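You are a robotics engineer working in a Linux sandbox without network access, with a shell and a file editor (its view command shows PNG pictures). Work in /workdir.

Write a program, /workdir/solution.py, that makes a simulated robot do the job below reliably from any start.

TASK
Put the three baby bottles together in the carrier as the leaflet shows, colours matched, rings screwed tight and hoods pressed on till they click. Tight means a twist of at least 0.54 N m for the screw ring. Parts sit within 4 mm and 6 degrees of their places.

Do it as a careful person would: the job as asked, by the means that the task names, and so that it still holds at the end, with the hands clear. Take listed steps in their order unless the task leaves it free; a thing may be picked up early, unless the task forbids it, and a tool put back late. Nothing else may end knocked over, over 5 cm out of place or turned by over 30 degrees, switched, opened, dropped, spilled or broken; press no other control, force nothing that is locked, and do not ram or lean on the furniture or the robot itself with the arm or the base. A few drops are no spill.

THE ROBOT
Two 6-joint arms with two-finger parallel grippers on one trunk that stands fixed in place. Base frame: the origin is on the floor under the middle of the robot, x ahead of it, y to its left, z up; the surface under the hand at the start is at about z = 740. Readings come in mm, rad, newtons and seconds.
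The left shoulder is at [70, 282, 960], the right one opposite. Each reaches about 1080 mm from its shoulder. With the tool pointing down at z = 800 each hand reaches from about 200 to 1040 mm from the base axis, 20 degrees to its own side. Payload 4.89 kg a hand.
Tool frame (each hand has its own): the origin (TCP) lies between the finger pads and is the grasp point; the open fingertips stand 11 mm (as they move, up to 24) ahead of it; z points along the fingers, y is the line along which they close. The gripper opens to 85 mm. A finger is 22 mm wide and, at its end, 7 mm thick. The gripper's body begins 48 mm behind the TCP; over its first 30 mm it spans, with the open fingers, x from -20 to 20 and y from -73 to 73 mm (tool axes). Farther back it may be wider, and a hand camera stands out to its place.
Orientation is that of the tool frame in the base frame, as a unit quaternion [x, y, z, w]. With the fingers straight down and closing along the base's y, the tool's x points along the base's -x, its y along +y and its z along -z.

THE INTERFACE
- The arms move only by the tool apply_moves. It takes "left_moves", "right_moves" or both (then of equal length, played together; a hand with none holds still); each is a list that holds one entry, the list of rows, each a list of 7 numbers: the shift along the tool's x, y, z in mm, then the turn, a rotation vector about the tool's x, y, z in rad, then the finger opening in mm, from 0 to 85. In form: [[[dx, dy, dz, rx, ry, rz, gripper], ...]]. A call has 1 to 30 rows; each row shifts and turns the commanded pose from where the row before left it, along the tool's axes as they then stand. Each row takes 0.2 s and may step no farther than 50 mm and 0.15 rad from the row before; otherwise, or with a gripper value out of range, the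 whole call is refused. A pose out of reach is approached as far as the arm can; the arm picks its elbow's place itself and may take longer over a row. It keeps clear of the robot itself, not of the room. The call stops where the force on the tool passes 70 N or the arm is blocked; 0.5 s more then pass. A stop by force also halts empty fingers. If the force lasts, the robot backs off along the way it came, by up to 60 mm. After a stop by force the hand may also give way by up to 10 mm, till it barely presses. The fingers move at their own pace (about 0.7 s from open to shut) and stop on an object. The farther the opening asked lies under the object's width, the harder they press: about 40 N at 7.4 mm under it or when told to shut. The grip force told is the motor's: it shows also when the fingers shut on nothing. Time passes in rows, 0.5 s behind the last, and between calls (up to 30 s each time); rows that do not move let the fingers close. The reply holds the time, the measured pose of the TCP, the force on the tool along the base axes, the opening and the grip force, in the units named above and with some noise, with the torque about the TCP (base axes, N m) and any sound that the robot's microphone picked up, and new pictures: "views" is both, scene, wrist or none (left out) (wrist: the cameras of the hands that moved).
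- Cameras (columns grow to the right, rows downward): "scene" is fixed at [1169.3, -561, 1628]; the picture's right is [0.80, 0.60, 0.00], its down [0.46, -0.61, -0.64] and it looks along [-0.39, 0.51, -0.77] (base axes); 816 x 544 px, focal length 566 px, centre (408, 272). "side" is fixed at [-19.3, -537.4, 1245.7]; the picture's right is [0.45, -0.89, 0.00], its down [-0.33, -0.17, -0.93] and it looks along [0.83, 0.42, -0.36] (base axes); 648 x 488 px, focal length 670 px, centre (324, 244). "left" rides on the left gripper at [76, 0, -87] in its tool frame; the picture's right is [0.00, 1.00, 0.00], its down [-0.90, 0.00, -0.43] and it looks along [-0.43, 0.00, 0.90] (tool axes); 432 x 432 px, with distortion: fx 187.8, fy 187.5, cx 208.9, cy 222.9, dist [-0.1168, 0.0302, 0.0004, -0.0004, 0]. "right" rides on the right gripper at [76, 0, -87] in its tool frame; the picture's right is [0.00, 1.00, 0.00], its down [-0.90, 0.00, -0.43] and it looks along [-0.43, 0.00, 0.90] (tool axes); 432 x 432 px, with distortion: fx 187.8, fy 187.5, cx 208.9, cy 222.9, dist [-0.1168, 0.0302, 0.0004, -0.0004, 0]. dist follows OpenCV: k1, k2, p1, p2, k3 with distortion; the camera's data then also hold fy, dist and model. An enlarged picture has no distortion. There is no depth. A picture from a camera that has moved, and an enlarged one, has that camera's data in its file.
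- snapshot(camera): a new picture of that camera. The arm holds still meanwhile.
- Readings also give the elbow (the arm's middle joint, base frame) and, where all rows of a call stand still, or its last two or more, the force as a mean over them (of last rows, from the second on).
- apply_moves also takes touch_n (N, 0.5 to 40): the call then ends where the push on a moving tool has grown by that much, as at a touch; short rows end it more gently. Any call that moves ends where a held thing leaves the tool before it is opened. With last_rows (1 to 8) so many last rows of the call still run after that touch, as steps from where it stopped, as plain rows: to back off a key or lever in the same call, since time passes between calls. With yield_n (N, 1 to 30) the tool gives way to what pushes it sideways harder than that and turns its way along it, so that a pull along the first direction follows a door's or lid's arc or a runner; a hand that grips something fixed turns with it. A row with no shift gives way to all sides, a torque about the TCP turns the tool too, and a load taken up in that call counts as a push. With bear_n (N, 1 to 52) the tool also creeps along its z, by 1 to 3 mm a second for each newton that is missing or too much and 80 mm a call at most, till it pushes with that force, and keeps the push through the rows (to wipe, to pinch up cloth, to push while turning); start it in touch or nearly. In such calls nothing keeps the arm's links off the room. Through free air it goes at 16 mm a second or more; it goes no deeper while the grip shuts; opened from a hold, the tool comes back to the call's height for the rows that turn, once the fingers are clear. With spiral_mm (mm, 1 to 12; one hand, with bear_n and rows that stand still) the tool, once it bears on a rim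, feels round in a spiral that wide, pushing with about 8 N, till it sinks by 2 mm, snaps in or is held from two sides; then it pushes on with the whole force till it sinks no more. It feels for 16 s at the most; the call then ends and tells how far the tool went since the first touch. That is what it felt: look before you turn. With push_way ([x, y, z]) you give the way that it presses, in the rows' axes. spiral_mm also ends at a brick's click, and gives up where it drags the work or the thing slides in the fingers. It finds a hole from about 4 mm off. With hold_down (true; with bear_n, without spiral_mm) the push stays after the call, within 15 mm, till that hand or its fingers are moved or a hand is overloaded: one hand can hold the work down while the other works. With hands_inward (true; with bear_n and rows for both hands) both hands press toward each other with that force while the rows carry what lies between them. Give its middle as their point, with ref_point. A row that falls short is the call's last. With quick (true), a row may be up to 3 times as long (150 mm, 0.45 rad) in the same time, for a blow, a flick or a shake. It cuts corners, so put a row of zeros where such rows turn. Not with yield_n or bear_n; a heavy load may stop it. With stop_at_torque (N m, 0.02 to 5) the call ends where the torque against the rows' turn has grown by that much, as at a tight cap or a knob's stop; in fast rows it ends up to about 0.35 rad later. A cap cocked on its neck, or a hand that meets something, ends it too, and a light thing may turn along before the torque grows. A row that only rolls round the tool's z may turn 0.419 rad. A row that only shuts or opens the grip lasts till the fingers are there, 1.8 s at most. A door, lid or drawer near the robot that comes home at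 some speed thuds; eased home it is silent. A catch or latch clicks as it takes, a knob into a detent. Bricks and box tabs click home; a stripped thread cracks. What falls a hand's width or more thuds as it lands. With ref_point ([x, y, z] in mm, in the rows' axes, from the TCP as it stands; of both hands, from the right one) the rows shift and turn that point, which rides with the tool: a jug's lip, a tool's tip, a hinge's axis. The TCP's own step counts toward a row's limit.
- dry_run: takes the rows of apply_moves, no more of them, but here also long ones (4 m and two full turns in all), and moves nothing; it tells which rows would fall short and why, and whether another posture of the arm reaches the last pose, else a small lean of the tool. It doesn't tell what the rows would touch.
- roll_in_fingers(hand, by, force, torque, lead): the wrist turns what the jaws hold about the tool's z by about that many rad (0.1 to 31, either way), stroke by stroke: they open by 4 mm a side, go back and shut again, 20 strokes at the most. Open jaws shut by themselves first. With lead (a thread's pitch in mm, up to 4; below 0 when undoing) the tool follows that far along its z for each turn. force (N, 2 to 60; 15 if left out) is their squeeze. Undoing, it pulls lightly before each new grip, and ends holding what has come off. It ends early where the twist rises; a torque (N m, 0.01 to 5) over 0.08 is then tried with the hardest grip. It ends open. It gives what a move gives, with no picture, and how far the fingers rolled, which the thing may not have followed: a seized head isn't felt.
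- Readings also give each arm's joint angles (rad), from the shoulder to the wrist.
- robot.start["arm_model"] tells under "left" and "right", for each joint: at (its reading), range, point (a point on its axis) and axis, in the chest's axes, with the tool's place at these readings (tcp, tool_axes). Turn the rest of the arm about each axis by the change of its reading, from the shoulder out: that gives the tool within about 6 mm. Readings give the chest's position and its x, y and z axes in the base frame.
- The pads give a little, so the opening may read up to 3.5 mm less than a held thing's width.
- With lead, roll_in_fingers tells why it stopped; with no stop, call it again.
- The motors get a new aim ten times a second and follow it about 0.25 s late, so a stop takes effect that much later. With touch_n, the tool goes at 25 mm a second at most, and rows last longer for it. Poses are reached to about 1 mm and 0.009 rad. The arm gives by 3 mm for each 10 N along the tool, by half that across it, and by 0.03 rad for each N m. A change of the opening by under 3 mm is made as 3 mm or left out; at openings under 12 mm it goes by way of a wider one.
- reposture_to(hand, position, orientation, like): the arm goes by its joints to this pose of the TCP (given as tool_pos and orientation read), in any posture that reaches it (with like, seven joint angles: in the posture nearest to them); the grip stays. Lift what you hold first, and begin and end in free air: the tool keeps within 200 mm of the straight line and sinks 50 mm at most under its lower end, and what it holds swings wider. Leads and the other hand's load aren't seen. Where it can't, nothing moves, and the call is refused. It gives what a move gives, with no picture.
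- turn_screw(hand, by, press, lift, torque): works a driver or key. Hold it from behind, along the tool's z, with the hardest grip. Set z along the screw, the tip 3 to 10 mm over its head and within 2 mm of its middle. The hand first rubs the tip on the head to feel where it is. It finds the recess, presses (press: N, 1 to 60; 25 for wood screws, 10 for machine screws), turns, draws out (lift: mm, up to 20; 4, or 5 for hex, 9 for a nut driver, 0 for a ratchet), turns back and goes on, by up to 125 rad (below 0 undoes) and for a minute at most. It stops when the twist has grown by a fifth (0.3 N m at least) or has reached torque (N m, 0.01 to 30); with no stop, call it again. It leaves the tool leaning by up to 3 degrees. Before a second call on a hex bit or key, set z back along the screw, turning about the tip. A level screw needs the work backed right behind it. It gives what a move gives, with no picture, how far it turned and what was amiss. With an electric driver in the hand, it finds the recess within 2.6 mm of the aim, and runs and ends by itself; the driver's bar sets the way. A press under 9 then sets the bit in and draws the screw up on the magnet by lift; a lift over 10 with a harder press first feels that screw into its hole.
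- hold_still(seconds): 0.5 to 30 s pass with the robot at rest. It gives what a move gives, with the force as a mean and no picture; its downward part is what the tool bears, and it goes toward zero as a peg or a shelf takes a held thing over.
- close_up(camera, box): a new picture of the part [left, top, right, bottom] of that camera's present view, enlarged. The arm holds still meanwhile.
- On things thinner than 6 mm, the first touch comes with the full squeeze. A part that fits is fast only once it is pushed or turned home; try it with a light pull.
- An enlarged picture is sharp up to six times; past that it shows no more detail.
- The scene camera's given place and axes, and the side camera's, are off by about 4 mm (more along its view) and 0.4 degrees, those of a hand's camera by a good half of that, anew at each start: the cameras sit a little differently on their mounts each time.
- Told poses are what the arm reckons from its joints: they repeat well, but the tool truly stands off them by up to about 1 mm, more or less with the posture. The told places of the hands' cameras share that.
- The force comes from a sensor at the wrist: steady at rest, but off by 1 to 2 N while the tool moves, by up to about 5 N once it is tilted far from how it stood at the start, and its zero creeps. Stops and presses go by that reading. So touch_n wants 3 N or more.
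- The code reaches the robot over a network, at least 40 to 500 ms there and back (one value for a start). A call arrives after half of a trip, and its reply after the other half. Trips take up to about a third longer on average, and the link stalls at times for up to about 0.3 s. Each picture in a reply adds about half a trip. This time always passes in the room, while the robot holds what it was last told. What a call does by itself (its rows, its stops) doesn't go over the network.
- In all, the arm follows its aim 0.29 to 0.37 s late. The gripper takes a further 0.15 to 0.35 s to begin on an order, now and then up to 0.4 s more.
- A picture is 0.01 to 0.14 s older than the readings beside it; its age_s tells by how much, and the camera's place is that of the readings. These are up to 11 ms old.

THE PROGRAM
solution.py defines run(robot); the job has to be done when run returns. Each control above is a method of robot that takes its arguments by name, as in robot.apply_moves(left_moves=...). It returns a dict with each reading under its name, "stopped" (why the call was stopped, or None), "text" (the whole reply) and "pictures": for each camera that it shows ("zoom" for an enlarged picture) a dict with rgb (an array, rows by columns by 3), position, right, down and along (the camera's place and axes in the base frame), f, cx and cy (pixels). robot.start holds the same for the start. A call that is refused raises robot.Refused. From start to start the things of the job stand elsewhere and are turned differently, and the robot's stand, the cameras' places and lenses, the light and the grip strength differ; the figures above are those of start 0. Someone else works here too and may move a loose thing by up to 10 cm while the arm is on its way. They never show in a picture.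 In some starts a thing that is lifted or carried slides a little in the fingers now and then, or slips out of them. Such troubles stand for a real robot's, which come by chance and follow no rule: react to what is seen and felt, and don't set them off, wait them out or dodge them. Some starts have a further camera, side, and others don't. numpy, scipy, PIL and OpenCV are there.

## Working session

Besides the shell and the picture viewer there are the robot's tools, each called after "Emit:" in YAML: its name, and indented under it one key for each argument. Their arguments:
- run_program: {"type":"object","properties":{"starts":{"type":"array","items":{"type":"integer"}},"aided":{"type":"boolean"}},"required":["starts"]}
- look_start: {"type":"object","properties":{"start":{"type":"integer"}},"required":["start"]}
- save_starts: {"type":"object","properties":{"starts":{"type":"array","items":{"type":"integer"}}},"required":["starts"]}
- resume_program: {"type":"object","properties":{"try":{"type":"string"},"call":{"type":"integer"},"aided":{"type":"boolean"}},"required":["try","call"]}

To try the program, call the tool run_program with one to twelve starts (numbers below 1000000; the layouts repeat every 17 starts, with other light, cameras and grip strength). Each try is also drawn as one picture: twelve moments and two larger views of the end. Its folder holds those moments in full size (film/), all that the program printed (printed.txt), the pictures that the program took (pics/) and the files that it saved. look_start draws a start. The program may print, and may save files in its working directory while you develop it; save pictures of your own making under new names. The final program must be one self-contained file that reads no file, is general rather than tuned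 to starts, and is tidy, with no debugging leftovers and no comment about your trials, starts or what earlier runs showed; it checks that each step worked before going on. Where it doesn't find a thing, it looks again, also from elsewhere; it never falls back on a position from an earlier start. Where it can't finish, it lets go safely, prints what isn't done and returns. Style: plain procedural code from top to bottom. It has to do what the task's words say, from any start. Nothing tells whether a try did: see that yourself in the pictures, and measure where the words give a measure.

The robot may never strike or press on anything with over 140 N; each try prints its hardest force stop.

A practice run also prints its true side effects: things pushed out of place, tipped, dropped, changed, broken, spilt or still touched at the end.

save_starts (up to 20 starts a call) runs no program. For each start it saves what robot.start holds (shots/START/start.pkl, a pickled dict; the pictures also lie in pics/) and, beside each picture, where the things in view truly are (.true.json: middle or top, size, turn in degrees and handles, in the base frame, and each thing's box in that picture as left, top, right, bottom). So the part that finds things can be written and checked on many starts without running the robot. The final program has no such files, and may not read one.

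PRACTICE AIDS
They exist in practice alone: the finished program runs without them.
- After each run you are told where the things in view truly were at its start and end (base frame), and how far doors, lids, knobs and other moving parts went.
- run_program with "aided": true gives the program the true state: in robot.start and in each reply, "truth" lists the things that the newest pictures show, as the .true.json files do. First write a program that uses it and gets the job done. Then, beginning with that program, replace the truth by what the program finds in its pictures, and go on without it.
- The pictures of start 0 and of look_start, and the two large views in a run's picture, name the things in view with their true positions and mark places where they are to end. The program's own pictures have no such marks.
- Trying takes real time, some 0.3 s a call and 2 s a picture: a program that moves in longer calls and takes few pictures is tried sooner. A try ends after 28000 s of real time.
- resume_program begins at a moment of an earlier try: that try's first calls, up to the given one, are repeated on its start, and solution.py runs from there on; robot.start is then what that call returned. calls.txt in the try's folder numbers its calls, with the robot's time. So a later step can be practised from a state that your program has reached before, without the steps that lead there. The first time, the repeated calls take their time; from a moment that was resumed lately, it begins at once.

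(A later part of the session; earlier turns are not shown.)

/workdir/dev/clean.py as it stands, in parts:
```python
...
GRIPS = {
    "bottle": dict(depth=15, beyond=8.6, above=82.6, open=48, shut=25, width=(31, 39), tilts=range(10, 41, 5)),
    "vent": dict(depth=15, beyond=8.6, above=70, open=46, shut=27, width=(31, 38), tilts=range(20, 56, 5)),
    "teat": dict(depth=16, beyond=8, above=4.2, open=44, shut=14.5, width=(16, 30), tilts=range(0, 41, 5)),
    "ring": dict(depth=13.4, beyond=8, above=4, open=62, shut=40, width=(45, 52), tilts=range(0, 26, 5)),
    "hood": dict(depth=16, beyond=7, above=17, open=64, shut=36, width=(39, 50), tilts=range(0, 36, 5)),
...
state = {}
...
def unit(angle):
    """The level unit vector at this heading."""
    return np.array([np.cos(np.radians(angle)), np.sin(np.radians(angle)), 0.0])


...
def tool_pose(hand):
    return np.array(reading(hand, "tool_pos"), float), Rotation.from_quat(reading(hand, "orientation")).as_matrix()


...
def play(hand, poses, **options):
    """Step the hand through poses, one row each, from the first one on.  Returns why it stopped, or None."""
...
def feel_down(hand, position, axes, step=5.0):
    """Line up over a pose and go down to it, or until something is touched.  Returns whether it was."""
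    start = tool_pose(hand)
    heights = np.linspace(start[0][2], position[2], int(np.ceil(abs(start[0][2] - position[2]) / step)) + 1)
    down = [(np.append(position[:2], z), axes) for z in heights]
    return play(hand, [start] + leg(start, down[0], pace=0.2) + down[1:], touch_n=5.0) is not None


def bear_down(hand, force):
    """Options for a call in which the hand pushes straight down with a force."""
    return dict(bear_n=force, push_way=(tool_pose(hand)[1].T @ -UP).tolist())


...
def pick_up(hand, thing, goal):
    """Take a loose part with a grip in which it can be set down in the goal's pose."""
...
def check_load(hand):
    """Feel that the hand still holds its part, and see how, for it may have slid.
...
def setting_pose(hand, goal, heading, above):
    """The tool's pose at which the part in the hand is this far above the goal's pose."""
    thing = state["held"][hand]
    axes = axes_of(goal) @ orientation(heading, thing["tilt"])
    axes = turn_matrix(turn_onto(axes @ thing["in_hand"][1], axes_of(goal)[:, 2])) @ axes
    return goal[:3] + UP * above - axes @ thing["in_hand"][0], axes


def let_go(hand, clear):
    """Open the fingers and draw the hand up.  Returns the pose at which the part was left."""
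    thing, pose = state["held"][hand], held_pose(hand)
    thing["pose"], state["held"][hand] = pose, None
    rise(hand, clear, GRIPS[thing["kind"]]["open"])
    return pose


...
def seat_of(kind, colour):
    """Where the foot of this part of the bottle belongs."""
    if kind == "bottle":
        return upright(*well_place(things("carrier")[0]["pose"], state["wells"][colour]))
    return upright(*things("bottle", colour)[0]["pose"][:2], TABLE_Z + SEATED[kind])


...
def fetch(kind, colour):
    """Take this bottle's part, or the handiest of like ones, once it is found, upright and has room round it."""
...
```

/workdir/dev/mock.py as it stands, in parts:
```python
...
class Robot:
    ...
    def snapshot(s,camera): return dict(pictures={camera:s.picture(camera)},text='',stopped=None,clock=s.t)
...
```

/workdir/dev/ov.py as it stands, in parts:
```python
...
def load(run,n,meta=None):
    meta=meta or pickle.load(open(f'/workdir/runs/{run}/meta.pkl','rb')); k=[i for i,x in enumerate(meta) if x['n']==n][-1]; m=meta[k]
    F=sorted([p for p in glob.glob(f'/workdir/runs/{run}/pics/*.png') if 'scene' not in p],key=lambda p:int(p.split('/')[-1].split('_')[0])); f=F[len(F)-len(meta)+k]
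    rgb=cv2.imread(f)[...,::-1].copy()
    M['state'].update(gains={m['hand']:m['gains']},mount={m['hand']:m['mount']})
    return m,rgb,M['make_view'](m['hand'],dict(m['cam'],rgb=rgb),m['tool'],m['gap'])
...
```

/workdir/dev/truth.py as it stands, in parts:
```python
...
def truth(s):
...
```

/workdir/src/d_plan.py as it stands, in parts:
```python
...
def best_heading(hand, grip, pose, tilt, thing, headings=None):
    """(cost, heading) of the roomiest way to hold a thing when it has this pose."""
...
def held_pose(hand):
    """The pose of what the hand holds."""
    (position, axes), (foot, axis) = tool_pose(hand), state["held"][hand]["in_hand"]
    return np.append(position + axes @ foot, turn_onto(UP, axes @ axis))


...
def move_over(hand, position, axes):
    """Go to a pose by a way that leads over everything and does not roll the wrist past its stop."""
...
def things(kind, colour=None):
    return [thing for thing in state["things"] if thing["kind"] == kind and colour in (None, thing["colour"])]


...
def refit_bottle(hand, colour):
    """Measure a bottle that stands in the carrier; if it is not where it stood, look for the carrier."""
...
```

```bash
cd /workdir && cat > dev/seg.sh <<'EOF'
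# seg.sh RUN from to : log lines between call numbers
awk -v a=$2 -v b=$3 '{n=substr($1,2)+0; if(n>=a&&n<=b) print}' /workdir/runs/$1/log.txt | grep -v "fit_patch\|note_standing\|note_lost" | sed "s/{'touch_n': 5.0}/T/; s/stopped in row/STOP/; s/  */ /g; s/(left hand)//; s/(right hand)//; s/ 0\. 0\. 0\. *\]/]/" | cut -c1-${4:-170}
EOF
sh dev/seg.sh 022_start204 129 182
```

```text
[129 199] fit fit_part blue-bottle sup 1.00 [ 810.7 -161.2 746. ] d [-0.8 -0.2 0.] err [ 0.7 -0.2 0. ] tilt 0
[129 199] > fit_part bottle yellow
[129 199] > pick_up left yellow-bottle [811.3 -71. 746.]
[129 199] > close_on left yellow-bottle -7.8 10
[130 204] l 13 [838.4 140.9 904. ] F [ 0. -0.8 -0.3] Tz 0.03 gap 48.1 0.1 
[132 204] fit close_on yellow-bottle sup 1.00 [840.1 139.8 740. ] d [-0.1 0.2 0.] err [ 1.1 -0.2 0. ] tilt 0
[133 208] l 14 T [837.7 139.4 847.7] F [0.1 0.1 0.1] Tz 0.02 gap 48.1 0.1 
[134 208] fit close_on yellow-bottle sup 0.00 [840.1 139.8 740. ] d [0. 0. 0.] err [66.1 31.8 0. ] tilt 0
[135 210] l 5 [837.8 139.4 902.6] F [-0.1 -0.3 -0.1] Tz 0.02 gap 48.1 0.0 
[135 210] !!! TROUBLE the fingers did not get hold of the yellow bottle
[135 210] > fit_part bottle yellow
[136 213] l 8 [860.5 81.1 965.2] F [-0.6 0.3 -0.8] Tz 0.02 gap 84.7 0.1 
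[138 216] l 9 [900. 219.3 965. ] F [-0.9 -1.2 -0.7] Tz 0.09 gap 84.7 0.1 
[140 219] l 7 [769.7 220.4 965.6] F [0.7 0.3 0. ] Tz 0.02 gap 84.7 0.1 
[142 219] > pick_up left yellow-bottle [811.3 -71. 746.]
[142 219] > close_on left yellow-bottle -35.6 10
[143 226] l 10 [771.9 109.7 902.1] F [ 0.2 -0.1 -0.6] Tz 0.02 gap 48.1 0.2 
[145 226] fit close_on yellow-bottle sup 1.00 [774.1 108.7 740. ] d [0. 0.3 0.] err [0.1 0.7 0. ] tilt 0
[146 230] l 13 T [771.6 110.4 847.9] F [ 0.1 0. -0.1] Tz 0.02 gap 48.1 0.0 
[147 230] fit close_on yellow-bottle sup 1.00 [774.3 108.8 740. ] d [0.2 0.1 0.] err [0.3 0.8 0. ] tilt 0
[148 233] l 2 [771.6 110.3 848. ] F [ 0.2 0. -0.1] Tz 0.01 gap 35.7 42.3 
[149 233] fit pick_up yellow-bottle sup 1.00 [774.6 109.3 740. ] d [0.4 0.6 0.] err [0.6 0.3 0. ] tilt 0
[150 235] l 7 [787.1 36.1 893.6] F [ 0.1 -0.3 -0.5] Tz 0.03 gap 51.3 0.2 
[150 235] !!! DROP yellow-bottle 3 [790. 35.5 785.6]
[152 235] !!! NOW [([796.0, 217.0, 790.0], 0), ([775.0, 109.0, 790.0], 0), ([810.0, -161.0, 796.0], 0)] carrier [811.3 -71. 740. 0. 0. -89.8]
[153 240] l 4 [787. 36.2 903. ] F [-0.2 0.1 -0.5] Tz 0.01 gap 48.4 0.0 
[153 240] !!! TROUBLE the yellow bottle slipped out of the fingers
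[153 240] > fit_part bottle yellow
[154 242] l 6 [859.4 80. 965.8] F [-0.1 -0.2 -1.2] Tz 0.03 gap 85.3 0.0 
[156 245] l 8 [699.8 20.6 964.3] F [ 0.3 -0.3 -0.6] Tz 0.03 gap 85.3 0.1 
[158 245] > pick_up left yellow-bottle [811.3 -71. 746.]
[158 245] > close_on left yellow-bottle -11.5 10
[159 251] l 7 [773.1 109.1 902.6] F [-1. -0.6 -0.2] Tz 0.04 gap 48.4 0.0 
[161 251] fit close_on yellow-bottle sup 1.00 [775.8 109.1 740. ] d [0. 0.4 0.] err [0.8 0.1 0. ] tilt 0
[162 256] l 13 T [773.5 109.7 848.4] F [ 0. -0.1 -0.4] Tz 0.03 gap 48.4 0.1 
[163 256] fit close_on yellow-bottle sup 1.00 [775.6 109.2 740. ] d [-0.2 0.2 0.] err [0.6 0.2 0. ] tilt 0
[164 258] l 2 [773.5 109.7 848.6] F [ 0.2 -0.1 -0.1] Tz 0.03 gap 35.7 42.0 
[165 258] fit pick_up yellow-bottle sup 1.00 [775.8 110.1 740. ] d [0.1 1. 0.] err [0.8 1.1 0. ] tilt 1
[166 262] l 13 [808.7 -70.4 892.9] F [ 0.1 -0.1 -1.2] Tz 0.02 gap 35.7 41.6 
[167 262] fit check_load yellow-bottle sup 1.00 [810.8 -70.6 784.3] d [-0.2 -0.3 0.] err [ 0.8 0.2 -0.7] tilt 1
[167 262] fit check_load yellow-bottle sup 1.00 [810.8 -70.6 784.3] d [-0.2 -0.3 -0.] err [ 0.8 0.2 -0.7] tilt 1
[167 262] fit check_load yellow-bottle sup 1.00 [809.4 -70.6 784.6] d [-1.6 -0.4 0.3 -0.1 1. 0. ] err [ 0.3 0.3 -0.4] tilt 1
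[168 262] fit refit_carrier white-carrier sup 0.69 [811.1 -71.9 740. ] d [-0.1 -0.9 0. 0. 0. -0.1] err [ 0.1 -0.9 0. ] tilt 0
[169 265] l 9 T [809.3 -71.5 877.9] F [ 1.9 -0.2 0.7] Tz 0.02 gap 35.7 41.3 STOP 8 : touch
[170 266] l 2 [808.8 -71.4 894.5] F [ 0.2 -0.2 -0.9] Tz 0.0 gap 35.7 40.9 
[170 266] !!! TROUBLE the yellow bottle did not go down onto its seat
[170 266] > fit_part bottle yellow
[171 268] l 3 [808.8 -71.3 894.7] F [ 0.2 0.2 -1.2] Tz 0.01 gap 35.7 40.8 
[172 268] fit check_load yellow-bottle sup 1.00 [811.3 -72.1 786.1] d [ 0.1 0.1 -0.] err [1.2 0. 0.1] tilt 1
[172 268] fit check_load yellow-bottle sup 1.00 [811.3 -72.1 785.4] d [ 0.1 0.1 -0.8] err [ 1.2 0. -0.6] tilt 1
[172 268] fit check_load yellow-bottle sup 1.00 [808.6 -71. 786.2] d [-2.6 1.2 0.1 0.7 1.8 0. ] err [0. 0.5 0.1] tilt 1
[173 268] fit refit_carrier white-carrier sup 0.70 [811.2 -71.5 740. ] d [0. 0.4 0.] err [ 0.2 -0.5 0. ] tilt 0
[174 271] l 9 T [809.6 -71.3 877.6] F [ 1.1 -0.2 0.8] Tz 0.03 gap 35.7 41.0 STOP 8 : touch
[175 272] l 2 [808.8 -71.2 894.4] F [-0.5 0.2 -0.6] Tz 0.01 gap 35.7 41.4 
[175 272] !!! TROUBLE the yellow bottle did not go down onto its seat
[175 272] > fit_part bottle yellow
[176 274] l 3 [808.9 -71.1 894.5] F [-0.1 0. -0.9] Tz 0.02 gap 35.7 41.6 
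[177 274] fit check_load yellow-bottle sup 1.00 [810.9 -71. 785.9] d [ 0.1 0.1 -0.] err [ 2.1 -0.2 -0.1] tilt 2
[177 274] fit check_load yellow-bottle sup 1.00 [810.9 -71. 785.3] d [ 0.1 0.1 -0.6] err [ 2. -0.2 -0.7] tilt 2
[177 274] fit check_load yellow-bottle sup 1.00 [807.8 -69.7 786.3] d [-3. 1.5 0.4 0.9 2. 0. ] err [0.7 0.3 0.2] tilt 2
[178 274] fit refit_carrier white-carrier sup 0.70 [811.4 -71.9 740. ] d [ 0.2 -0.4 0.] err [ 0.4 -0.9 0. ] tilt 0
[179 277] l 9 T [810.2 -71.5 877.6] F [0.8 0.1 0.4] Tz 0.03 gap 35.7 41.5 STOP 8 : touch
[180 278] l 2 [809.2 -71.2 894.6] F [ 0.7 0. -1.3] Tz 0.0 gap 35.7 41.2 
[180 278] !!! TROUBLE the yellow bottle did not go down onto its seat
[180 278] > fit_part bottle yellow
[181 280] l 3 [809.2 -71.3 894.3] F [ 0.4 -0.1 -0.7] Tz 0.01 gap 35.7 41.1 
[182 280] fit check_load yellow-bottle sup 1.00 [810.9 -71.5 785.7] d [-0.1 -0.2 0.] err [ 2.2 -0.7 -0.3] tilt 2
[182 280] fit check_load yellow-bottle sup 1.00 [810.9 -71.5 784.7] d [-0.1 -0.2 -1.] err [ 2.1 -0.7 -1.3] tilt 2
[182 280] fit check_load yellow-bottle sup 1.00 [807.5 -70.2 785.7] d [-3.5 1.1 -0. 0.8 2.3 0. ] err [ 0.8 -0.1 -0.4] tilt 2
```

```bash
cd /workdir && sh dev/seg.sh 022_start205 193 208 | grep -v "refit_c"; echo; sh dev/seg.sh 022_start207 358 378; echo; sh dev/seg.sh 022_start207 477 481
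```

```text
[193 297] l 6 [808.9 -79. 893.1] F [ 0.5 -0.9 0.4] Tz 0.01 gap 35.6 39.4 
[194 297] fit check_load yellow-bottle sup 0.81 [811.7 -81.1 781.9] d [0.1 0.2 0.] err [ 3.8 -1. -6.1] tilt 1
[194 297] fit check_load yellow-bottle sup 0.88 [811.6 -81.2 781.2] d [ 0.1 0.1 -0.7] err [ 3.8 -1.1 -6.8] tilt 1
[194 297] fit check_load yellow-bottle sup 1.00 [806.9 -79.5 785.7] d [-4.7 1.9 3.8 0.6 1.8 0. ] err [ 0.6 0.1 -2.3] tilt 1
[196 299] l 8 T [805.9 -80.8 878.9] F [ 0.2 -0.9 1.1] Tz 0.03 gap 35.6 39.8 STOP 8 : touch
[197 300] l 2 [805.8 -80.7 897.1] F [ 0.1 -0.3 0.4] Tz 0.0 gap 35.6 39.4 
[197 300] !!! TROUBLE the yellow bottle did not go down onto its seat
[197 300] > fit_part bottle yellow
[198 302] l 3 [806.8 -81.4 897.1] F [-0.4 -0.9 0.1] Tz 0.02 gap 35.6 39.5 
[199 302] fit check_load yellow-bottle sup 0.81 [810.2 -82.3 785.9] d [0.2 0.4 0.] err [ 4.2 -0.5 -6.1] tilt 1
[199 302] fit check_load yellow-bottle sup 0.85 [810.2 -82.4 785.1] d [ 0.2 0.3 -0.8] err [ 4.1 -0.6 -6.9] tilt 1
[199 302] fit check_load yellow-bottle sup 1.00 [804.9 -80.2 790.1] d [-5.2 2.5 4.2 0.9 2.1 0. ] err [ 0.7 0.8 -2. ] tilt 1
[201 305] l 9 T [808.1 -79.8 875.7] F [ 0.7 -0.7 -0.1] Tz 0.01 gap 35.6 39.4 STOP 9 : touch
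[202 306] l 2 [807.2 -79.7 897.5] F [-0.1 -0.8 -0.3] Tz 0.01 gap 35.6 38.9 
[202 306] !!! TROUBLE the yellow bottle did not go down onto its seat
[202 306] > fit_part bottle yellow
[203 307] l 3 [806.8 -80.7 897.4] F [ 0.6 -0.5 0.3] Tz 0.0 gap 35.6 39.3 
[204 307] fit check_load yellow-bottle sup 0.83 [809.5 -82.3 786.2] d [-0.1 -0.2 -0.] err [ 2.8 -0.4 -5.8] tilt 1
[204 307] fit check_load yellow-bottle sup 0.88 [809.5 -82.4 785.7] d [-0.2 -0.3 -0.5] err [ 2.7 -0.5 -6.3] tilt 1
[204 307] fit check_load yellow-bottle sup 1.00 [805.8 -81.5 790.1] d [-3.8 0.6 3.9 0. 1.1 0. ] err [-0. 0.5 -1.9] tilt 1
[206 310] l 9 T [807.4 -80.9 863.2] F [ 1. -1.2 0. ] Tz 0.03 gap 35.6 39.2 
[207 313] l 8 T [806.9 -80.4 855.4] F [ 0.4 -1. 0.2] Tz 0.03 gap 35.6 38.8 
[208 315] l 5 [806.9 -80.3 910.6] F [ 0.4 -1. 0.6] Tz 0.0 gap 48.4 0.1 

[358 648] fit close_on yellow-ring sup 1.00 [ 733.6 -226.7 740. ] d [-0.1 -0.3 0.] err [0.6 0.3 0.5] tilt 0
[359 650] r 2 [ 734.1 -226.6 765.6] F [-1.6 -0.3 1. ] Tz 0.0 gap 48.5 37.2 
[360 650] fit pick_up yellow-ring sup 1.00 [ 733.6 -226.7 740. ] d [-0.1 -0.3 0.] err [ 0.6 0.3 -0.5] tilt 0
[361 655] r 18 [829. -86.7 925. ] F [-0.4 -0.5 -0.7] Tz -0.01 gap 48.5 36.9 
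[362 655] fit check_load yellow-ring sup 0.97 [828.5 -86.8 899.4] d [-0.1 0.3 0.] err [ 0.5 0.2 -0.1] tilt 0
[362 655] fit check_load yellow-ring sup 0.97 [828.5 -86.8 899.3] d [-0.1 0.3 -0.1] err [ 0.5 0.2 -0.2] tilt 0
[362 655] fit check_load yellow-ring sup 0.97 [828.2 -86.8 899.7] d [-0.3 0.3 0.3 0.4 -0.7 0. ] err [0.1 0.1 0.2] tilt 0
[363 655] fit refit_bottle yellow-bottle sup 1.00 [827.9 -85.6 746. ] d [-0.7 1.4 0.] err [-0.1 0.4 0. ] tilt 0
[364 659] r 12 T [828.9 -85.2 876.6] F [-0.8 0. 3.5] Tz -0.01 gap 48.5 37.4 
[365 661] r 15 T [828.8 -85.5 876.4] F [-0.6 0.4 1.7] Tz 0.0 gap 48.5 37.0 STOP 6 : touch
[366 662] r 3 [828.2 -85.9 925.3] F [ 0. 0.4 -0.6] Tz -0.04 gap 48.5 37.2 
[366 662] !!! TROUBLE the yellow ring did not go down onto its seat
[366 662] > fit_part ring yellow
[367 664] r 3 [828. -84.8 925.1] F [0.4 0.4 0.1] Tz -0.03 gap 48.5 37.1 
[368 664] fit check_load yellow-ring sup 0.95 [827.6 -85.3 899.5] d [ 0.1 -0.4 -0.] err [ 0.6 -0.3 -0. ] tilt 0
[368 664] fit check_load yellow-ring sup 0.95 [827.6 -85.3 899.5] d [ 0.1 -0.4 0.] err [ 0.6 -0.3 0. ] tilt 0
[368 664] fit check_load yellow-ring sup 0.95 [827.6 -85.3 899.6] d [ 0.1 -0.4 0.1 -0. -0.5 0. ] err [ 0.5 -0.3 0.1] tilt 0
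[369 664] fit refit_bottle yellow-bottle sup 1.00 [828.1 -85.8 746. ] d [ 0.3 -0.2 0.] err [0.1 0.2 0. ] tilt 0
[370 667] r 12 T [829. -85.7 876.9] F [-0.3 -0.2 2.4] Tz 0.0 gap 48.5 37.3 
[371 669] r 15 T [828.7 -84.9 876.5] F [ 0.5 -0.2 1. ] Tz -0.01 gap 48.5 37.3 STOP 6 : touch
[372 670] r 3 [828.4 -85.1 925.5] F [ 0. 0.3 -0.3] Tz -0.01 gap 48.5 37.6 
[372 670] !!! TROUBLE the yellow ring did not go down onto its seat
[372 670] > fit_part ring yellow
[373 672] r 3 [828.4 -85. 925.3] F [ 0. 0.2 -0.5] Tz -0.01 gap 48.5 37.2 
[374 672] fit check_load yellow-ring sup 0.97 [828. -85.4 899.7] d [-0. 0.1 0.] err [0. 0.6 0.2] tilt 0
[374 672] fit check_load yellow-ring sup 0.95 [828. -85.4 900.1] d [-0. 0.1 0.4] err [0. 0.6 0.6] tilt 0
[374 672] fit check_load yellow-ring sup 0.95 [828.1 -85.3 900. ] d [ 0.1 0.1 0.3 0.2 -0.2 0. ] err [0.1 0.6 0.5] tilt 0
[375 672] fit refit_bottle yellow-bottle sup 1.00 [828.2 -85.7 746. ] d [0.1 0.1 0.] err [0.2 0.3 0. ] tilt 0
[376 676] r 13 T [828.8 -85.9 875.1] F [ 0.2 -0.3 -0.1] Tz 0.0 gap 48.5 37.4 
[377 679] r 13 T [828.4 -84.9 866.5] F [-0.3 -0.2 1.3] Tz -0.01 gap 48.5 37.4 STOP 11 : touch
[378 682] r 11 {'bear_n': 8} [829.3 -85.5 865.6] F [-1.2 -0.1 7.6] Tz 0.04 gap 48.5 37.1 

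[477 926] fit close_on yellow-hood sup 0.93 [ 888.3 -485.8 740. ] d [-0.6 0.2 0.] err [0.3 0.2 0. ] tilt 0
[478 929] r 2 [ 888.9 -486.1 780.6] F [-0.9 -0.2 2.7] Tz -0.01 gap 43.2 24.1 
[479 929] fit pick_up yellow-hood sup 0.96 [ 888.4 -486.1 740. ] d [-0.5 -0.1 0.] err [ 0.4 -0.1 0. ] tilt 0
[480 936] r 27 [829. -86.6 938.6] F [-0.5 -0.6 -0.2] Tz -0.01 gap 42.5 20.3 
[481 936] fit check_load yellow-hood sup 0.42 [828.6 -87.3 898. ] d [ 0.1 -0.5 -0.] err [-0.4 -0.3 5. ] tilt 0
[481 936] fit check_load yellow-hood sup 0.95 [828.6 -87.4 893.5] d [ 0.1 -0.5 -4.5] err [-0.3 -0.4 0.5] tilt 0
[481 936] fit check_load yellow-hood sup 0.95 [828. -87.6 893.6] d [-0.6 -0.8 -4.4 -0.5 1. 0. ] err [-0.6 -0.4 0.6] tilt 0
[481 936] > put_down right [708. 104. 740.]
```

```bash
cd /workdir && cat > /tmp/ff.py <<'EOF'
import sys,re,numpy as np,collections
R=collections.defaultdict(list)
for f in sys.argv[1:]:
    L=[l for l in open(f) if 'fit check_load' in l]
    for a,b in zip(L[::3],L[2::3]):
        k=a.split()[4].split('-')[1]; t=int(re.search(r'tilt (\d+)',a)[1]) if 'tilt' in a else -1
        if t>20 or t<0: continue
        d=np.array(b.split(' d [')[1].split(']')[0].split(),float); R[k].append(f"{np.hypot(*d[3:5]):.1f}/{t}")
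for k,v in R.items(): print(k,*v)
EOF
python3 /tmp/ff.py runs/02[12]*/log.txt
```

```text
bottle 1.2/1 1.3/1 1.6/1 1.0/0 0.9/1 1.3/0 1.2/1 0.8/0 1.2/1 1.7/0 1.4/1 1.5/0 0.4/1 1.0/0 1.0/1 1.9/1 2.2/2 2.4/2 2.7/2 1.1/0 0.3/1 0.8/1 1.9/1 2.3/1 1.1/1 1.1/0 0.9/0 0.6/0 1.0/0 1.1/1 0.2/1 1.1/0 0.4/0 0.6/1 1.4/0
vent 1.4/0 1.6/1 2.1/0 2.5/0 1.5/0 1.6/0 1.6/0 1.7/0 2.6/0 2.2/0 0.7/0 0.6/0 0.1/0 0.2/0 0.4/0 0.5/0 0.1/0 0.1/0 0.2/0 0.6/0
teat 3.5/0 4.6/0 3.2/3 2.6/0 1.9/0 2.0/5 2.5/0 1.7/0 1.0/0 2.0/0 2.4/0 4.6/0 2.8/0 0.8/3 3.6/0 0.9/3 2.5/0 1.5/0 0.2/1 2.7/0 3.1/0 3.7/0 1.6/0 3.7/0 1.5/0
ring 0.5/0 1.9/0 0.2/0 0.1/0 0.5/0 0.9/0 0.9/0 0.9/0 0.1/0 0.6/1 1.3/0 0.6/0 1.1/2 0.3/0 0.1/0 0.8/0 0.8/0 0.5/0 0.3/0 0.3/0
hood 0.4/0 0.4/0 1.8/0 0.3/0 0.3/0 1.0/0 0.5/1 0.4/0 1.0/0 0.6/0 0.8/0 1.3/0 0.4/0 0.7/0 0.0/0 1.1/0 0.4/0 0.3/0 1.3/0
```

```bash
cd /workdir && sh dev/seg.sh 022_start205 290 312 | tail -19; echo; sh dev/seg.sh 022_start205 378 386; echo;  sh dev/seg.sh 022_start204 389 413 | grep -v " T \[" | head -30
```

```text
[297 489] l 7 [734.9 203.7 825. ] F [ 0.2 -1.1 0.9] Tz 0.05 gap 44.4 0.0 
[299 489] fit close_on latex-teat sup 1.00 [739.9 203.5 740. ] d [-0.4 0.4 0.] err [-0.1 0.5 0.5] tilt 0
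[300 493] l 13 T [734.8 203.7 770.7] F [ 0.3 -0.9 1.3] Tz 0.04 gap 44.4 0.1 
[301 493] fit close_on latex-teat sup 0.92 [739.5 203.4 740. ] d [-0.4 -0.1 0.] err [-0.5 0.4 0.5] tilt 0
[302 496] l 2 [734.8 203.7 770.9] F [ 0. -1.2 1.3] Tz 0.05 gap 18.8 20.0 
[303 496] fit pick_up latex-teat sup 0.99 [739.3 203.5 740. ] d [-0.5 0.1 0.] err [-1.7 0.5 -0.5] tilt 0
[304 502] l 25 [ 802. -169.8 900.2] F [ 0.1 -0.6 0.9] Tz 0.03 gap 18.8 19.6 
[305 502] fit check_load latex-teat sup 1.01 [ 805.8 -172.1 869.3] d [-0. -0.1 0.] err [-1.1 0.9 -0.2] tilt 0
[305 502] fit check_load latex-teat sup 1.01 [ 805.8 -172.1 869.2] d [-0. -0. -0.1] err [-1.1 0.9 -0.3] tilt 0
[305 502] fit check_load latex-teat sup 1.01 [ 805.3 -171.8 869.2] d [-0.5 0.2 -0.1 0.7 1.3 0. ] err [-1.2 1. -0.3] tilt 0
[306 502] fit refit_bottle blue-bottle sup 1.00 [ 804.9 -171.4 746. ] d [-0. 0.2 0.] err [-0.1 0.6 0. ] tilt 0
[307 504] l 4 T [ 800.5 -169.3 894.1] F [ 0.1 -1. 0.9] Tz 0.05 gap 18.8 19.6 
[308 506] l 13 T [ 801.3 -168.9 889.7] F [-0.2 -1.1 2. ] Tz 0.06 gap 18.8 19.8 STOP 10 : touch
[309 508] l 2 [ 801.3 -168.9 889.7] F [-0.4 -1.3 0.8] Tz 0.08 gap 23.2 2.7 
[310 510] l 10 T [ 801.2 -169.2 887.4] F [-0.8 -1.1 1.1] Tz 0.08 gap 25.6 11.9 STOP 7 : touch
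[311 512] l 5 [ 801.2 -168.9 942.7] F [-0.4 -1. 0.6] Tz 0.05 gap 44.0 0.0 
[312 512] fit fit_part latex-teat sup 0.59 [ 814.3 -177.6 849. ] d [ 9.5 -6.1 0.] err [ 1.3 -0.6 -4.5] tilt 22
[312 512] !!! TROUBLE the latex teat does not sit in its place
[312 512] > fit_part teat blue

[378 634] l 17 [808. -80.7 899.8] F [ 0.4 -0.4 0.3] Tz 0.0 gap 19.2 20.2 
[379 634] fit check_load latex-teat sup 0.93 [810.5 -82.1 869.4] d [ 0.1 0.2 -0.] err [-0.5 0.9 -0.1] tilt 0
[379 634] fit check_load latex-teat sup 0.91 [810.5 -82.1 869.6] d [0.1 0.2 0.2] err [-0.5 0.9 0.1] tilt 0
[379 634] fit check_load latex-teat sup 0.94 [810.4 -81.9 868.8] d [ 0.1 0.4 -0.6 1.5 2.3 0. ] err [ 0.2 0.7 -0.7] tilt 0
[380 634] fit refit_bottle yellow-bottle sup 1.00 [809.2 -82. 746. ] d [-0.5 0.4 0.] err [0.2 0. 0. ] tilt 0
[381 636] l 4 T [806.5 -81.1 895. ] F [ 0.2 -0.7 0.7] Tz 0.03 gap 19.2 19.8 
[382 638] l 14 T [806.8 -80.3 889. ] F [ 0.6 -0.6 1.1] Tz 0.02 gap 19.2 19.2 STOP 10 : touch
[383 640] l 2 [806.8 -80.3 889. ] F [-0.1 -0.7 0.7] Tz 0.03 gap 23.2 2.0 
[384 642] l 10 T [807. -80.1 888.5] F [ 0.2 -0.5 0.5] Tz 0.02 gap 23.2 2.5 STOP 7 : touch
[385 644] l 5 [806.3 -81. 943.9] F [ 0.5 -1.3 0.4] Tz 0.01 gap 43.6 0.1 
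[386 644] fit fit_part latex-teat sup 0.02 [801.9 -73.4 849. ] d [-7.3 8.6 0.] err [-5.1 99.6 0.5] tilt 0
[386 644] !!! TROUBLE the latex teat does not sit in its place
[386 644] > fit_part teat yellow

[389 722] r 13 [ 775. -283.8 924.8] F [ 0. -0.4 0.1] Tz -0.02 gap 64.1 0.1 heard: thud
[389 722] !!! DROP blue-ring 9 [ 774.5 -283.4 898.9]
[391 722] !!! NOW [] carrier [810.8 -71.4 740. 0. 0. -89.9]
[392 726] r 4 [ 774.9 -283.9 934.7] F [ 0. -0.5 -0.9] Tz -0.04 gap 64.1 0.0 
[392 726] !!! TROUBLE the blue ring slipped out of the fingers
[392 726] > fit_part ring blue
[393 728] r 5 [ 790.1 -339.7 964.8] F [-0.5 0.4 0.8] Tz -0.01 gap 84.7 0.0 
[396 728] > set_aside blue-ring
[396 728] > pick_up right blue-ring [ 772. -449.8 764.7 0. 1.6 4.7]
[396 728] > close_on right blue-ring 6 -135
[397 739] r 12 [ 737.9 -361.7 823.8] F [-0.4 0.1 1. ] Tz 0.02 gap 62.1 0.0 
[399 739] fit close_on blue-ring sup 1.00 [ 745.5 -361.5 761.2] d [-1.8 -0.6 -4.6 -0.1 1.9 2. ] 
[401 744] fit close_on blue-ring sup 0.96 [ 747.4 -361.4 760. ] d [ 1.9 0.1 -1.2 0. -0.3 0.2] 
[402 747] r 2 [ 735.7 -362.3 766.4] F [-0.1 -0.2 1.2] Tz 0.05 gap 48.4 43.6 
[403 747] fit pick_up blue-ring sup 1.00 [ 748.2 -361.4 759.9] d [ 2.7 0.1 -1.3 0.1 -0.4 -0.1] err [ 0.2 0.6 -1.6] tilt 180
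[403 747] > put_down right [ 772. -449.8 764.7 0. 1.6 4.7]
[404 749] r 3 [ 735.6 -362.5 805.3] F [-0.6 0.1 0.6] Tz 0.01 gap 48.4 44.5 
[405 756] r 30 [ 771.9 -443. 807.1] F [ 1.1 -0.6 1.4] Tz -0.08 gap 48.4 44.3 
[406 757] r 1 [ 772. -443. 807.] F [ 1. -0.4 1.5] Tz -0.07 gap 48.4 44.6 
[407 757] fit check_load blue-ring sup 0.89 [ 772.1 -449.6 794.6] d [ 0.2 -0. 0.] err [ 0.2 -0.1 -1.4] tilt 89
[407 757] fit check_load blue-ring sup 0.96 [ 772.2 -449.6 792.5] d [ 0.3 -0. -2.1] err [ 0.3 -0.1 -3.5] tilt 89
[407 757] fit check_load blue-ring sup 1.00 [ 772.3 -449.2 793.6] d [ 0.3 0.4 -1. 0.3 -0.2 0. ] err [ 0.3 0.3 -2.4] tilt 89
[409 764] r 5 [ 771.9 -443.8 830.3] F [ 1.3 -0.9 1.7] Tz -0.1 gap 62.3 0.2 
[410 764] fit put_down blue-ring sup 1.00 [ 769.2 -448.9 764.3] d [-2.8 0.9 -0.4 0.1 0.8 -0. ] err [ 0.2 0.6 -0.9] tilt 90
[410 764] > set_aside blue-ring
[410 764] > pick_up right blue-ring [ 684. -516. 740.]
[410 764] > close_on right blue-ring 0 30
[411 770] r 30 [ 769.5 -456. 828.5] F [ 0.9 -1.2 0.4] Tz -0.18 gap 62.3 0.1 right hand out of reach, approached as far as the arm can: row 16 (row 16: joint 3 at its end 
[412 773] r 7 [ 764.4 -456. 827.8] F [ 1.1 -1.1 0.9] Tz -0.16 gap 62.3 0.0 
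[412 773] !!! TROUBLE the right hand fell short of its goal
```

```bash
cd /workdir && cat > /tmp/x1.py <<'EOF'
def tr(kind,near):
    T=[t for t in state['robot'].snapshot(camera='left')['truth'] if t['name'].endswith(kind)]
    t=min(T,key=lambda t:np.linalg.norm(np.array(t['centre'][:2])-near[:2])); return np.array(t['centre']),t['tilt']
def fit_part(kind,colour):
    if kind!='teat' or state.get('did'): return
    state['did']=1; hand='left'; colour='yellow'; out=[]
    thing=None
    for dx,dy in [(0,0),(-1,0),(1,0),(0,1.5),(0,-1.5),(-2,0),(2,0),(-3,0),(0,3),(3,0),(-4,0),(4,0)]:
        seat=seat_of('teat',colour)
        try:
            if thing is None: fetch('teat',colour); thing=state['held'][hand]
            else: pick_up(hand,thing,seat); thing['seat']=None
        except Trouble as e: out.append(str(e)); break
        heading=best_heading(hand,GRIPS[kind],seat,thing['tilt'],thing)[1]
        move_over(hand,*setting_pose(hand,seat,heading,22)); check_load(hand); refit_bottle(hand,colour)
        seat=seat_of('teat',colour); aim=seat.copy(); aim[:3]+=dx*unit(heading)+dy*unit(heading+90)
        feel_down(hand,*setting_pose(hand,aim,heading,15)); feel_down(hand,*setting_pose(hand,aim,heading,-1.5),step=1.5)
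        hp=held_pose(hand); c0,t0=tr('teat',seat); b=tr('tube',seat)[0]; let_go(hand,55); c,t=tr('teat',seat)
        rel=lambda v:np.array([(v-b)@unit(heading),(v-b)@unit(heading+90),v[2]-868]).round(1)
        out.append(f"{dx},{dy} tilt{thing['tilt']}: held {rel(c0)} t{t0} -> {rel(c)} t{t}")
        if abs(c[2]-868)<1.5 and np.linalg.norm(c[:2]-b[:2])<5: thing['pose'],thing['seat']=seat_of('teat',colour),colour
        else:
            state['things'].remove(thing) if 0 else state.update(things=[x for x in state['things'] if x is not thing]); thing=None
            if c[2]>860 and np.linalg.norm(c[:2]-b[:2])<30: colour={'yellow':'blue','blue':'pink','pink':None}[colour]
            if not colour or not things('teat'): break
    print(*out,sep='\n')
def tighten(c): pass
def put_hood_on(c): pass
EOF
python3 dev/resume.py 022_start205 282 1 /tmp/x1.py; grep -n "" runs/022_start205/calls.txt | sed -n '281,285p'; sh dev/seg.sh 022_start205 281 283 100
```

```text
281:281 459.3 s close_up
282:282 466.1 s apply_moves
283:283 466.2 s snapshot
284:284 466.6 s close_up
285:285 470.3 s apply_moves
[281 459] l 6 [798.7 15.7 950. ] F [-1.7 -0.8 2. ] Tz 0.16 gap 46.0 0.1 
[282 459] fit fit_part green-vent sup 0.75 [814.5 8.1 771. ] d [-1.1 0.2 0.] err [-0.5 0.1 0. ] tilt
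[282 459] > fit_part teat blue
[282 459] > pick_up left latex-teat [ 804.9 -171.7 849.]
[282 459] > close_on left latex-teat -0.2 20
[283 466] l 16 [694.5 281. 825.6] F [ 0.1 -1.2 1.5] Tz 0.05 gap 43.2 0.0 
```

Emit:
resume_program:
  try: "022_start205"
  call: 281
  aided: true

```text
start 205: the program ran to its end; ended at 629 s after 126 calls; force stops 0; side effects: none; picture: runs/023_start205/film.png
truly, at the start (base frame, mm): bottle carrier middle [830.0, -72.0, 757.0], turned -105.0 degrees; vented bottle middle [820.0, 219.0, 790.0], turned -90.0 degrees; vent tube middle [970.0, 302.0, 795.0], turned -63.0 degrees; latex teat middle [702.0, 281.0, 759.0], turned -97.0 degrees; vented bottle middle [842.0, 134.0, 790.0], turned -101.0 degrees; vent tube middle [1000.0, 244.0, 795.0], turned -63.0 degrees; latex teat middle [740.0, 203.0, 759.0], turned -82.0 degrees; vented bottle middle [832.0, 327.0, 790.0], turned -96.0 degrees; vent tube middle [1029.0, 187.0, 795.0], turned -63.0 degrees; latex teat middle [671.0, 24.0, 759.0], turned -122.0 degrees; screw ring middle [723.0, -453.0, 750.0], turned -112.0 degrees; bottle hood middle [838.0, -369.0, 763.0], turned -95.0 degrees; screw ring middle [714.0, -266.0, 750.0], turned -102.0 degrees; bottle hood middle [841.0, -484.0, 763.0], turned -81.0 degrees; screw ring middle [743.0, -355.0, 750.0], turned -104.0 degrees; bottle hood middle [906.0, -262.0, 763.0], turned -110.0 degrees
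truly, at the end (base frame, mm): bottle carrier middle [810.0, -82.0, 757.0], turned -93.0 degrees; vented bottle middle [816.0, 8.0, 796.0], turned -110.0 degrees; vent tube middle [806.0, -171.0, 815.0], turned -59.0 degrees; latex teat middle [912.0, -217.0, 751.0], turned -158.0 degrees; vented bottle middle [809.0, -81.0, 796.0], turned -140.0 degrees; vent tube middle [815.0, 8.0, 815.0], turned 143.0 degrees; latex teat middle [811.0, -180.0, 873.0], turned -124.0 degrees; vented bottle middle [805.0, -172.0, 796.0], turned -180.0 degrees; vent tube middle [809.0, -80.0, 815.0], turned -61.0 degrees; latex teat middle [698.0, 63.0, 759.0], turned -132.0 degrees; screw ring middle [723.0, -453.0, 750.0], turned -112.0 degrees; bottle hood middle [838.0, -369.0, 763.0], turned -95.0 degrees; screw ring middle [714.0, -266.0, 750.0], turned -102.0 degrees; bottle hood middle [841.0, -484.0, 763.0], turned -81.0 degrees; screw ring middle [743.0, -355.0, 750.0], turned -104.0 degrees; bottle hood middle [907.0, -263.0, 763.0], turned -110.0 degrees
0,0 tilt10: held [ 2.7 -0.8 11. ] t0 -> [0.9 0.5 0. ] t0
-1,0 tilt10: held [ 0.5 -0.9  1. ] t1 -> [ 0.5 -0.9  0. ] t0
1,0 tilt10: held [ 2.7 -0.8 10. ] t0 -> [ 9.  -4.3  5. ] t23
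0,1.5 tilt20: held [ 1.7  1.1 11. ] t0 -> [ 0.5 -0.8  0. ] t0
0,-1.5 tilt20: held [ 2.8 -0.6 11. ] t1 -> [-1.7 -1.1  0. ] t0
-2,0 tilt20: held [0.3 1.4 0. ] t1 -> [1.2 1.9 0. ] t0
2,0 tilt20: held [ 3.3 -1.5 11. ] t1 -> [ 9.  -4.9  5. ] t23
-3,0 tilt5: held [-2.2  0.2 11. ] t0 -> [-129.2    5.8 -109. ] t0
All three bottles are put together.
```

```bash
cd /workdir && python3 - <<'EOF'
s=open('/tmp/x1.py').read()
s=s.replace("[(0,0),(-1,0),(1,0),(0,1.5),(0,-1.5),(-2,0),(2,0),(-3,0),(0,3),(3,0),(-4,0),(4,0)]","[(0,0),(0,0),(-1.5,0),(1,0),(-1.5,2),(-1.5,-2),(-4,0),(2,0),(-1.5,0),(-1.5,0)]")
s=s.replace("hp=held_pose(hand); c0,t0=tr('teat',seat);","""c1,t1=tr('teat',seat); txt=''; clk=state['reply']['clock']
        if held_pose(hand)[2]>seat[2]+4:
            play(hand,[tool_pose(hand)]*4,spiral_mm=4,**bear_down(hand,8)); txt=' '.join(l for l in state['reply']['text'].split('\\n') if l and not l.startswith(('left_','right_','clock','chest','left joints','right joints')))[:150]+f" {state['reply']['clock']-clk:.0f}s"
        hp=held_pose(hand); c0,t0=tr('teat',seat);""")
s=s.replace("""held {rel(c0)} t{t0} -> {rel(c)} t{t}")""","""first {rel(c1)} held {rel(c0)} t{t0} est z {hp[2]-seat[2]:.1f} -> {rel(c)} t{t} {txt}")""")
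open('/tmp/x2.py','w').write(s)
EOF
python3 dev/resume.py 022_start205 282 1 /tmp/x2.py
```

```text
(no output)
```

Emit:
resume_program:
  try: "022_start205"
  call: 281
  aided: true

```text
start 205: the program ran to its end; ended at 524 s after 31 calls; force stops 0; side effects: none; picture: runs/024_start205/film.png
truly, at the start (base frame, mm): bottle carrier middle [830.0, -72.0, 757.0], turned -105.0 degrees; vented bottle middle [820.0, 219.0, 790.0], turned -90.0 degrees; vent tube middle [970.0, 302.0, 795.0], turned -63.0 degrees; latex teat middle [702.0, 281.0, 759.0], turned -97.0 degrees; vented bottle middle [842.0, 134.0, 790.0], turned -101.0 degrees; vent tube middle [1000.0, 244.0, 795.0], turned -63.0 degrees; latex teat middle [740.0, 203.0, 759.0], turned -82.0 degrees; vented bottle middle [832.0, 327.0, 790.0], turned -96.0 degrees; vent tube middle [1029.0, 187.0, 795.0], turned -63.0 degrees; latex teat middle [671.0, 24.0, 759.0], turned -122.0 degrees; screw ring middle [723.0, -453.0, 750.0], turned -112.0 degrees; bottle hood middle [838.0, -369.0, 763.0], turned -95.0 degrees; screw ring middle [714.0, -266.0, 750.0], turned -102.0 degrees; bottle hood middle [841.0, -484.0, 763.0], turned -81.0 degrees; screw ring middle [743.0, -355.0, 750.0], turned -104.0 degrees; bottle hood middle [906.0, -262.0, 763.0], turned -110.0 degrees
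truly, at the end (base frame, mm): bottle carrier middle [810.0, -82.0, 757.0], turned -93.0 degrees; vented bottle middle [816.0, 8.0, 796.0], turned -110.0 degrees; vent tube middle [804.0, -171.0, 815.0], turned -59.0 degrees; latex teat middle [941.0, -234.0, 750.0], turned 27.0 degrees; vented bottle middle [809.0, -82.0, 796.0], turned -139.0 degrees; vent tube middle [815.0, 8.0, 815.0], turned 143.0 degrees; latex teat middle [739.0, 250.0, 750.0], turned 53.0 degrees; vented bottle middle [805.0, -172.0, 796.0], turned -179.0 degrees; vent tube middle [809.0, -82.0, 815.0], turned -62.0 degrees; latex teat middle [671.0, 24.0, 759.0], turned -122.0 degrees; screw ring middle [723.0, -453.0, 750.0], turned -112.0 degrees; bottle hood middle [838.0, -369.0, 763.0], turned -95.0 degrees; screw ring middle [714.0, -266.0, 750.0], turned -102.0 degrees; bottle hood middle [841.0, -484.0, 763.0], turned -81.0 degrees; screw ring middle [743.0, -355.0, 750.0], turned -104.0 degrees; bottle hood middle [902.0, -265.0, 763.0], turned -108.0 degrees
Trying again: the latex teat slipped out of the fingers.
All three bottles are put together.
```

```bash
cd /workdir && grep -v "fit_patch\|note_standing\|note_lost" runs/024_start205/log.txt | sed "s/{'touch_n': 5.0}/T/; s/  */ /g" | cut -c1-260 | sed -n '8,24p'; grep "!!!" runs/024_start205/log.txt | cut -c1-250
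```

```text
[10 473] fit pick_up latex-teat sup 0.91 [700.4 281.4 740. ] d [-0.7 -0.3 0. 0. 0. 0. ] err [-1.6 0.4 -0.5] tilt 0
[11 479] l 25 [809.2 -80. 901.6] F [ 0.6 -0.2 0.8] Tz 0.0 gap 19.2 20.2 
[12 479] fit check_load latex-teat sup 1.02 [810.8 -81.4 871.1] d [-0.1 -0.1 0. 0. 0. 0. ] err [-1.1 0.8 -0.4] tilt 0
[12 479] fit check_load latex-teat sup 1.02 [810.8 -81.4 871.5] d [-0.1 -0.1 0.4 0. 0. 0. ] err [-1.1 0.8 -0. ] tilt 0
[12 479] fit check_load latex-teat sup 0.98 [810.7 -81.5 870.4] d [-0.2 -0.2 -0.7 1.3 3.1 0. ] err [-0.2 0.2 -1.1] tilt 0
[13 479] fit refit_bottle yellow-bottle sup 1.00 [809. -81.9 746. ] d [-0.7 0.4 0. 0. 0. 0. ] err [-0. 0.1 0. ] tilt 0
[14 482] l 4 T [806.8 -81.2 894.3] F [ 0.1 -0.6 0.8] Tz 0.03 gap 19.2 20.2 
[15 484] l 13 T [807.4 -80.5 889.3] F [ 0.5 -0.7 1.2] Tz 0.01 gap 19.2 20.1 stopped in row 10 (left hand): touch
[17 502] l 3 {'spiral_mm': 4, 'bear_n': 8} [808. -80.8 888.5] F [-0.4 -1.7 8.4] Tz 0.03 gap 18.8 20.3 the left tool went since the first touch: [0.4, 0.0, -0.8]
[20 504] l 5 [807.7 -80.3 938.8] F [ 0.5 -1.4 0.3] Tz 0.01 gap 44.0 0.1 heard: thud
[21 504] > pick_up left latex-teat [809. -81.9 849. 0. 0. 0. ]
[21 504] > close_on left latex-teat -5.7 10
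[22 510] l 16 [737.1 203.8 825.3] F [ 0.4 -0.6 1. ] Tz 0.02 gap 44.0 0.1 
[24 510] fit close_on latex-teat sup 1.00 [740. 203.3 740. ] d [-0.2 0.2 0. 0. 0. 0. ] err [-0. 0.3 0.5] tilt 0
[25 514] l 14 T [738.1 203.6 769.5] F [ 0.8 -0.9 0.6] Tz 0.02 gap 44.0 0.2 
[26 514] fit close_on latex-teat sup 0.94 [739.5 203.3 740. ] d [-0.5 -0. 0. 0. 0. 0. ] err [-0.5 0.3 0.5] tilt 0
[27 517] l 2 [738. 203.6 769.5] F [ 1. -0.9 1.1] Tz 0.01 gap 18.8 20.1 
[29 519] !!! SLIP latex-teat [738.9 202.3 854.5  -0.   -0.    0. ]
[30 519] !!! NOW [('latex teat', [941.0, -234.0, 750.0], 109), ('latex teat', [739.0, 250.0, 750.0], 109), ('latex teat', [671.0, 24.0, 759.0], 0)]
```

```bash
cd /workdir && cat > dev/bias.py <<'EOF'
"""Errors (along the heading, across, up) of the fits round a pick-up, against the truth."""
import sys; sys.path.insert(0,'/workdir/dev')
from ov import *
import collections,re
R=collections.defaultdict(list)
for run in sys.argv[1:]:
    meta={m['n']:m for m in pickle.load(open(f'{run}/meta.pkl','rb'))}; seen=set(); k0=0
    for l in open(f'{run}/log.txt'):
        if '> close_on' in l: k0=0
        m=re.match(r'\[(\d+) \d+\] +fit (close_on|pick_up|check_load|refit_bottle|refit_carrier|fit_part) \w+-(\w+) sup (\S+).* err \[(.*)\] tilt (\d+)',l)
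        if not m or m[1] in seen: continue
        seen.add(m[1]); who=m[2]
        if who=='close_on': k0+=1; who+=str(k0)
        if int(m[6])>2 or float(m[4])<.65: continue
        e=np.array(m[5].split(),float); y=meta[int(m[1])]['tool'][1][:,1]; f=np.cross(y,[0,0,1]); f/=np.linalg.norm(f)
        if np.linalg.norm(e)<6: R[m[3],meta[int(m[1])]['hand'][0],who].append([e@f,e@y,e[2]])
for k in sorted(R):
    A=np.array(R[k])
    if len(A)>3: print(*k,len(A),'mean',A.mean(0).round(2),'sd',A.std(0).round(2))
EOF
python3 dev/bias.py runs/021* runs/022*
```

```text
bottle l check_load 27 mean [ 0.16  0.09 -0.25] sd [0.98 0.6  0.37]
bottle l close_on1 48 mean [-0.57  0.08  0.01] sd [0.97 0.57 0.29]
bottle l close_on2 47 mean [-0.7   0.1  -0.33] sd [0.92 0.49 0.51]
bottle l fit_part 23 mean [-0.09  0.16  0.  ] sd [0.71 0.49 0.  ]
bottle l pick_up 32 mean [-0.09  0.07  0.  ] sd [0.79 0.59 0.  ]
bottle l refit_bottle 54 mean [-0.26  0.14  0.  ] sd [0.67 0.59 0.  ]
bottle r refit_bottle 33 mean [0.18 0.14 0.01] sd [0.33 0.54 0.35]
carrier l refit_carrier 25 mean [-0.31 -0.32  0.  ] sd [0.81 0.55 0.  ]
carrier r refit_carrier 9 mean [0.41 0.01 0.  ] sd [0.48 0.63 0.  ]
hood r check_load 18 mean [-0.21 -0.07  0.04] sd [0.42 0.53 0.26]
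hood r close_on1 19 mean [-0.06  0.04  0.  ] sd [0.45 0.57 0.  ]
hood r close_on2 19 mean [-0.24  0.01  0.  ] sd [0.37 0.59 0.  ]
hood r fit_part 15 mean [-0.23  0.21  0.  ] sd [0.37 0.57 0.  ]
hood r pick_up 19 mean [-0.25 -0.02  0.  ] sd [0.47 0.52 0.  ]
ring r check_load 20 mean [ 0.24  0.04 -0.13] sd [0.46 0.55 0.23]
ring r close_on1 32 mean [0.29 0.15 0.12] sd [0.41 0.59 0.44]
ring r close_on2 32 mean [0.21 0.07 0.08] sd [0.38 0.62 0.47]
ring r fit_part 15 mean [-0.13 -0.08 -0.55] sd [0.58 0.41 0.11]
ring r pick_up 17 mean [ 0.1   0.39 -0.5 ] sd [0.45 0.63 0.  ]
teat l check_load 21 mean [-0.4  -0.06 -0.08] sd [0.75 0.75 0.34]
teat l close_on1 28 mean [0.1  0.13 0.5 ] sd [0.77 0.58 0.  ]
teat l close_on2 28 mean [-0.2   0.15  0.5 ] sd [0.75 0.52 0.  ]
teat l fit_part 16 mean [-0.34  0.11  0.5 ] sd [0.54 0.44 0.  ]
teat l pick_up 28 mean [-0.48 -0.02 -0.5 ] sd [0.74 0.78 0.  ]
vent l check_load 20 mean [0.29 0.02 0.  ] sd [0.78 0.37 0.42]
vent l close_on1 23 mean [-0.35  0.22  0.  ] sd [0.78 0.43 0.  ]
vent l close_on2 23 mean [-0.02  0.18  0.  ] sd [0.78 0.36 0.  ]
vent l fit_part 20 mean [-0.3 -0.   0. ] sd [0.68 0.53 0.  ]
vent l pick_up 23 mean [0.15 0.16 0.  ] sd [0.75 0.54 0.  ]
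```

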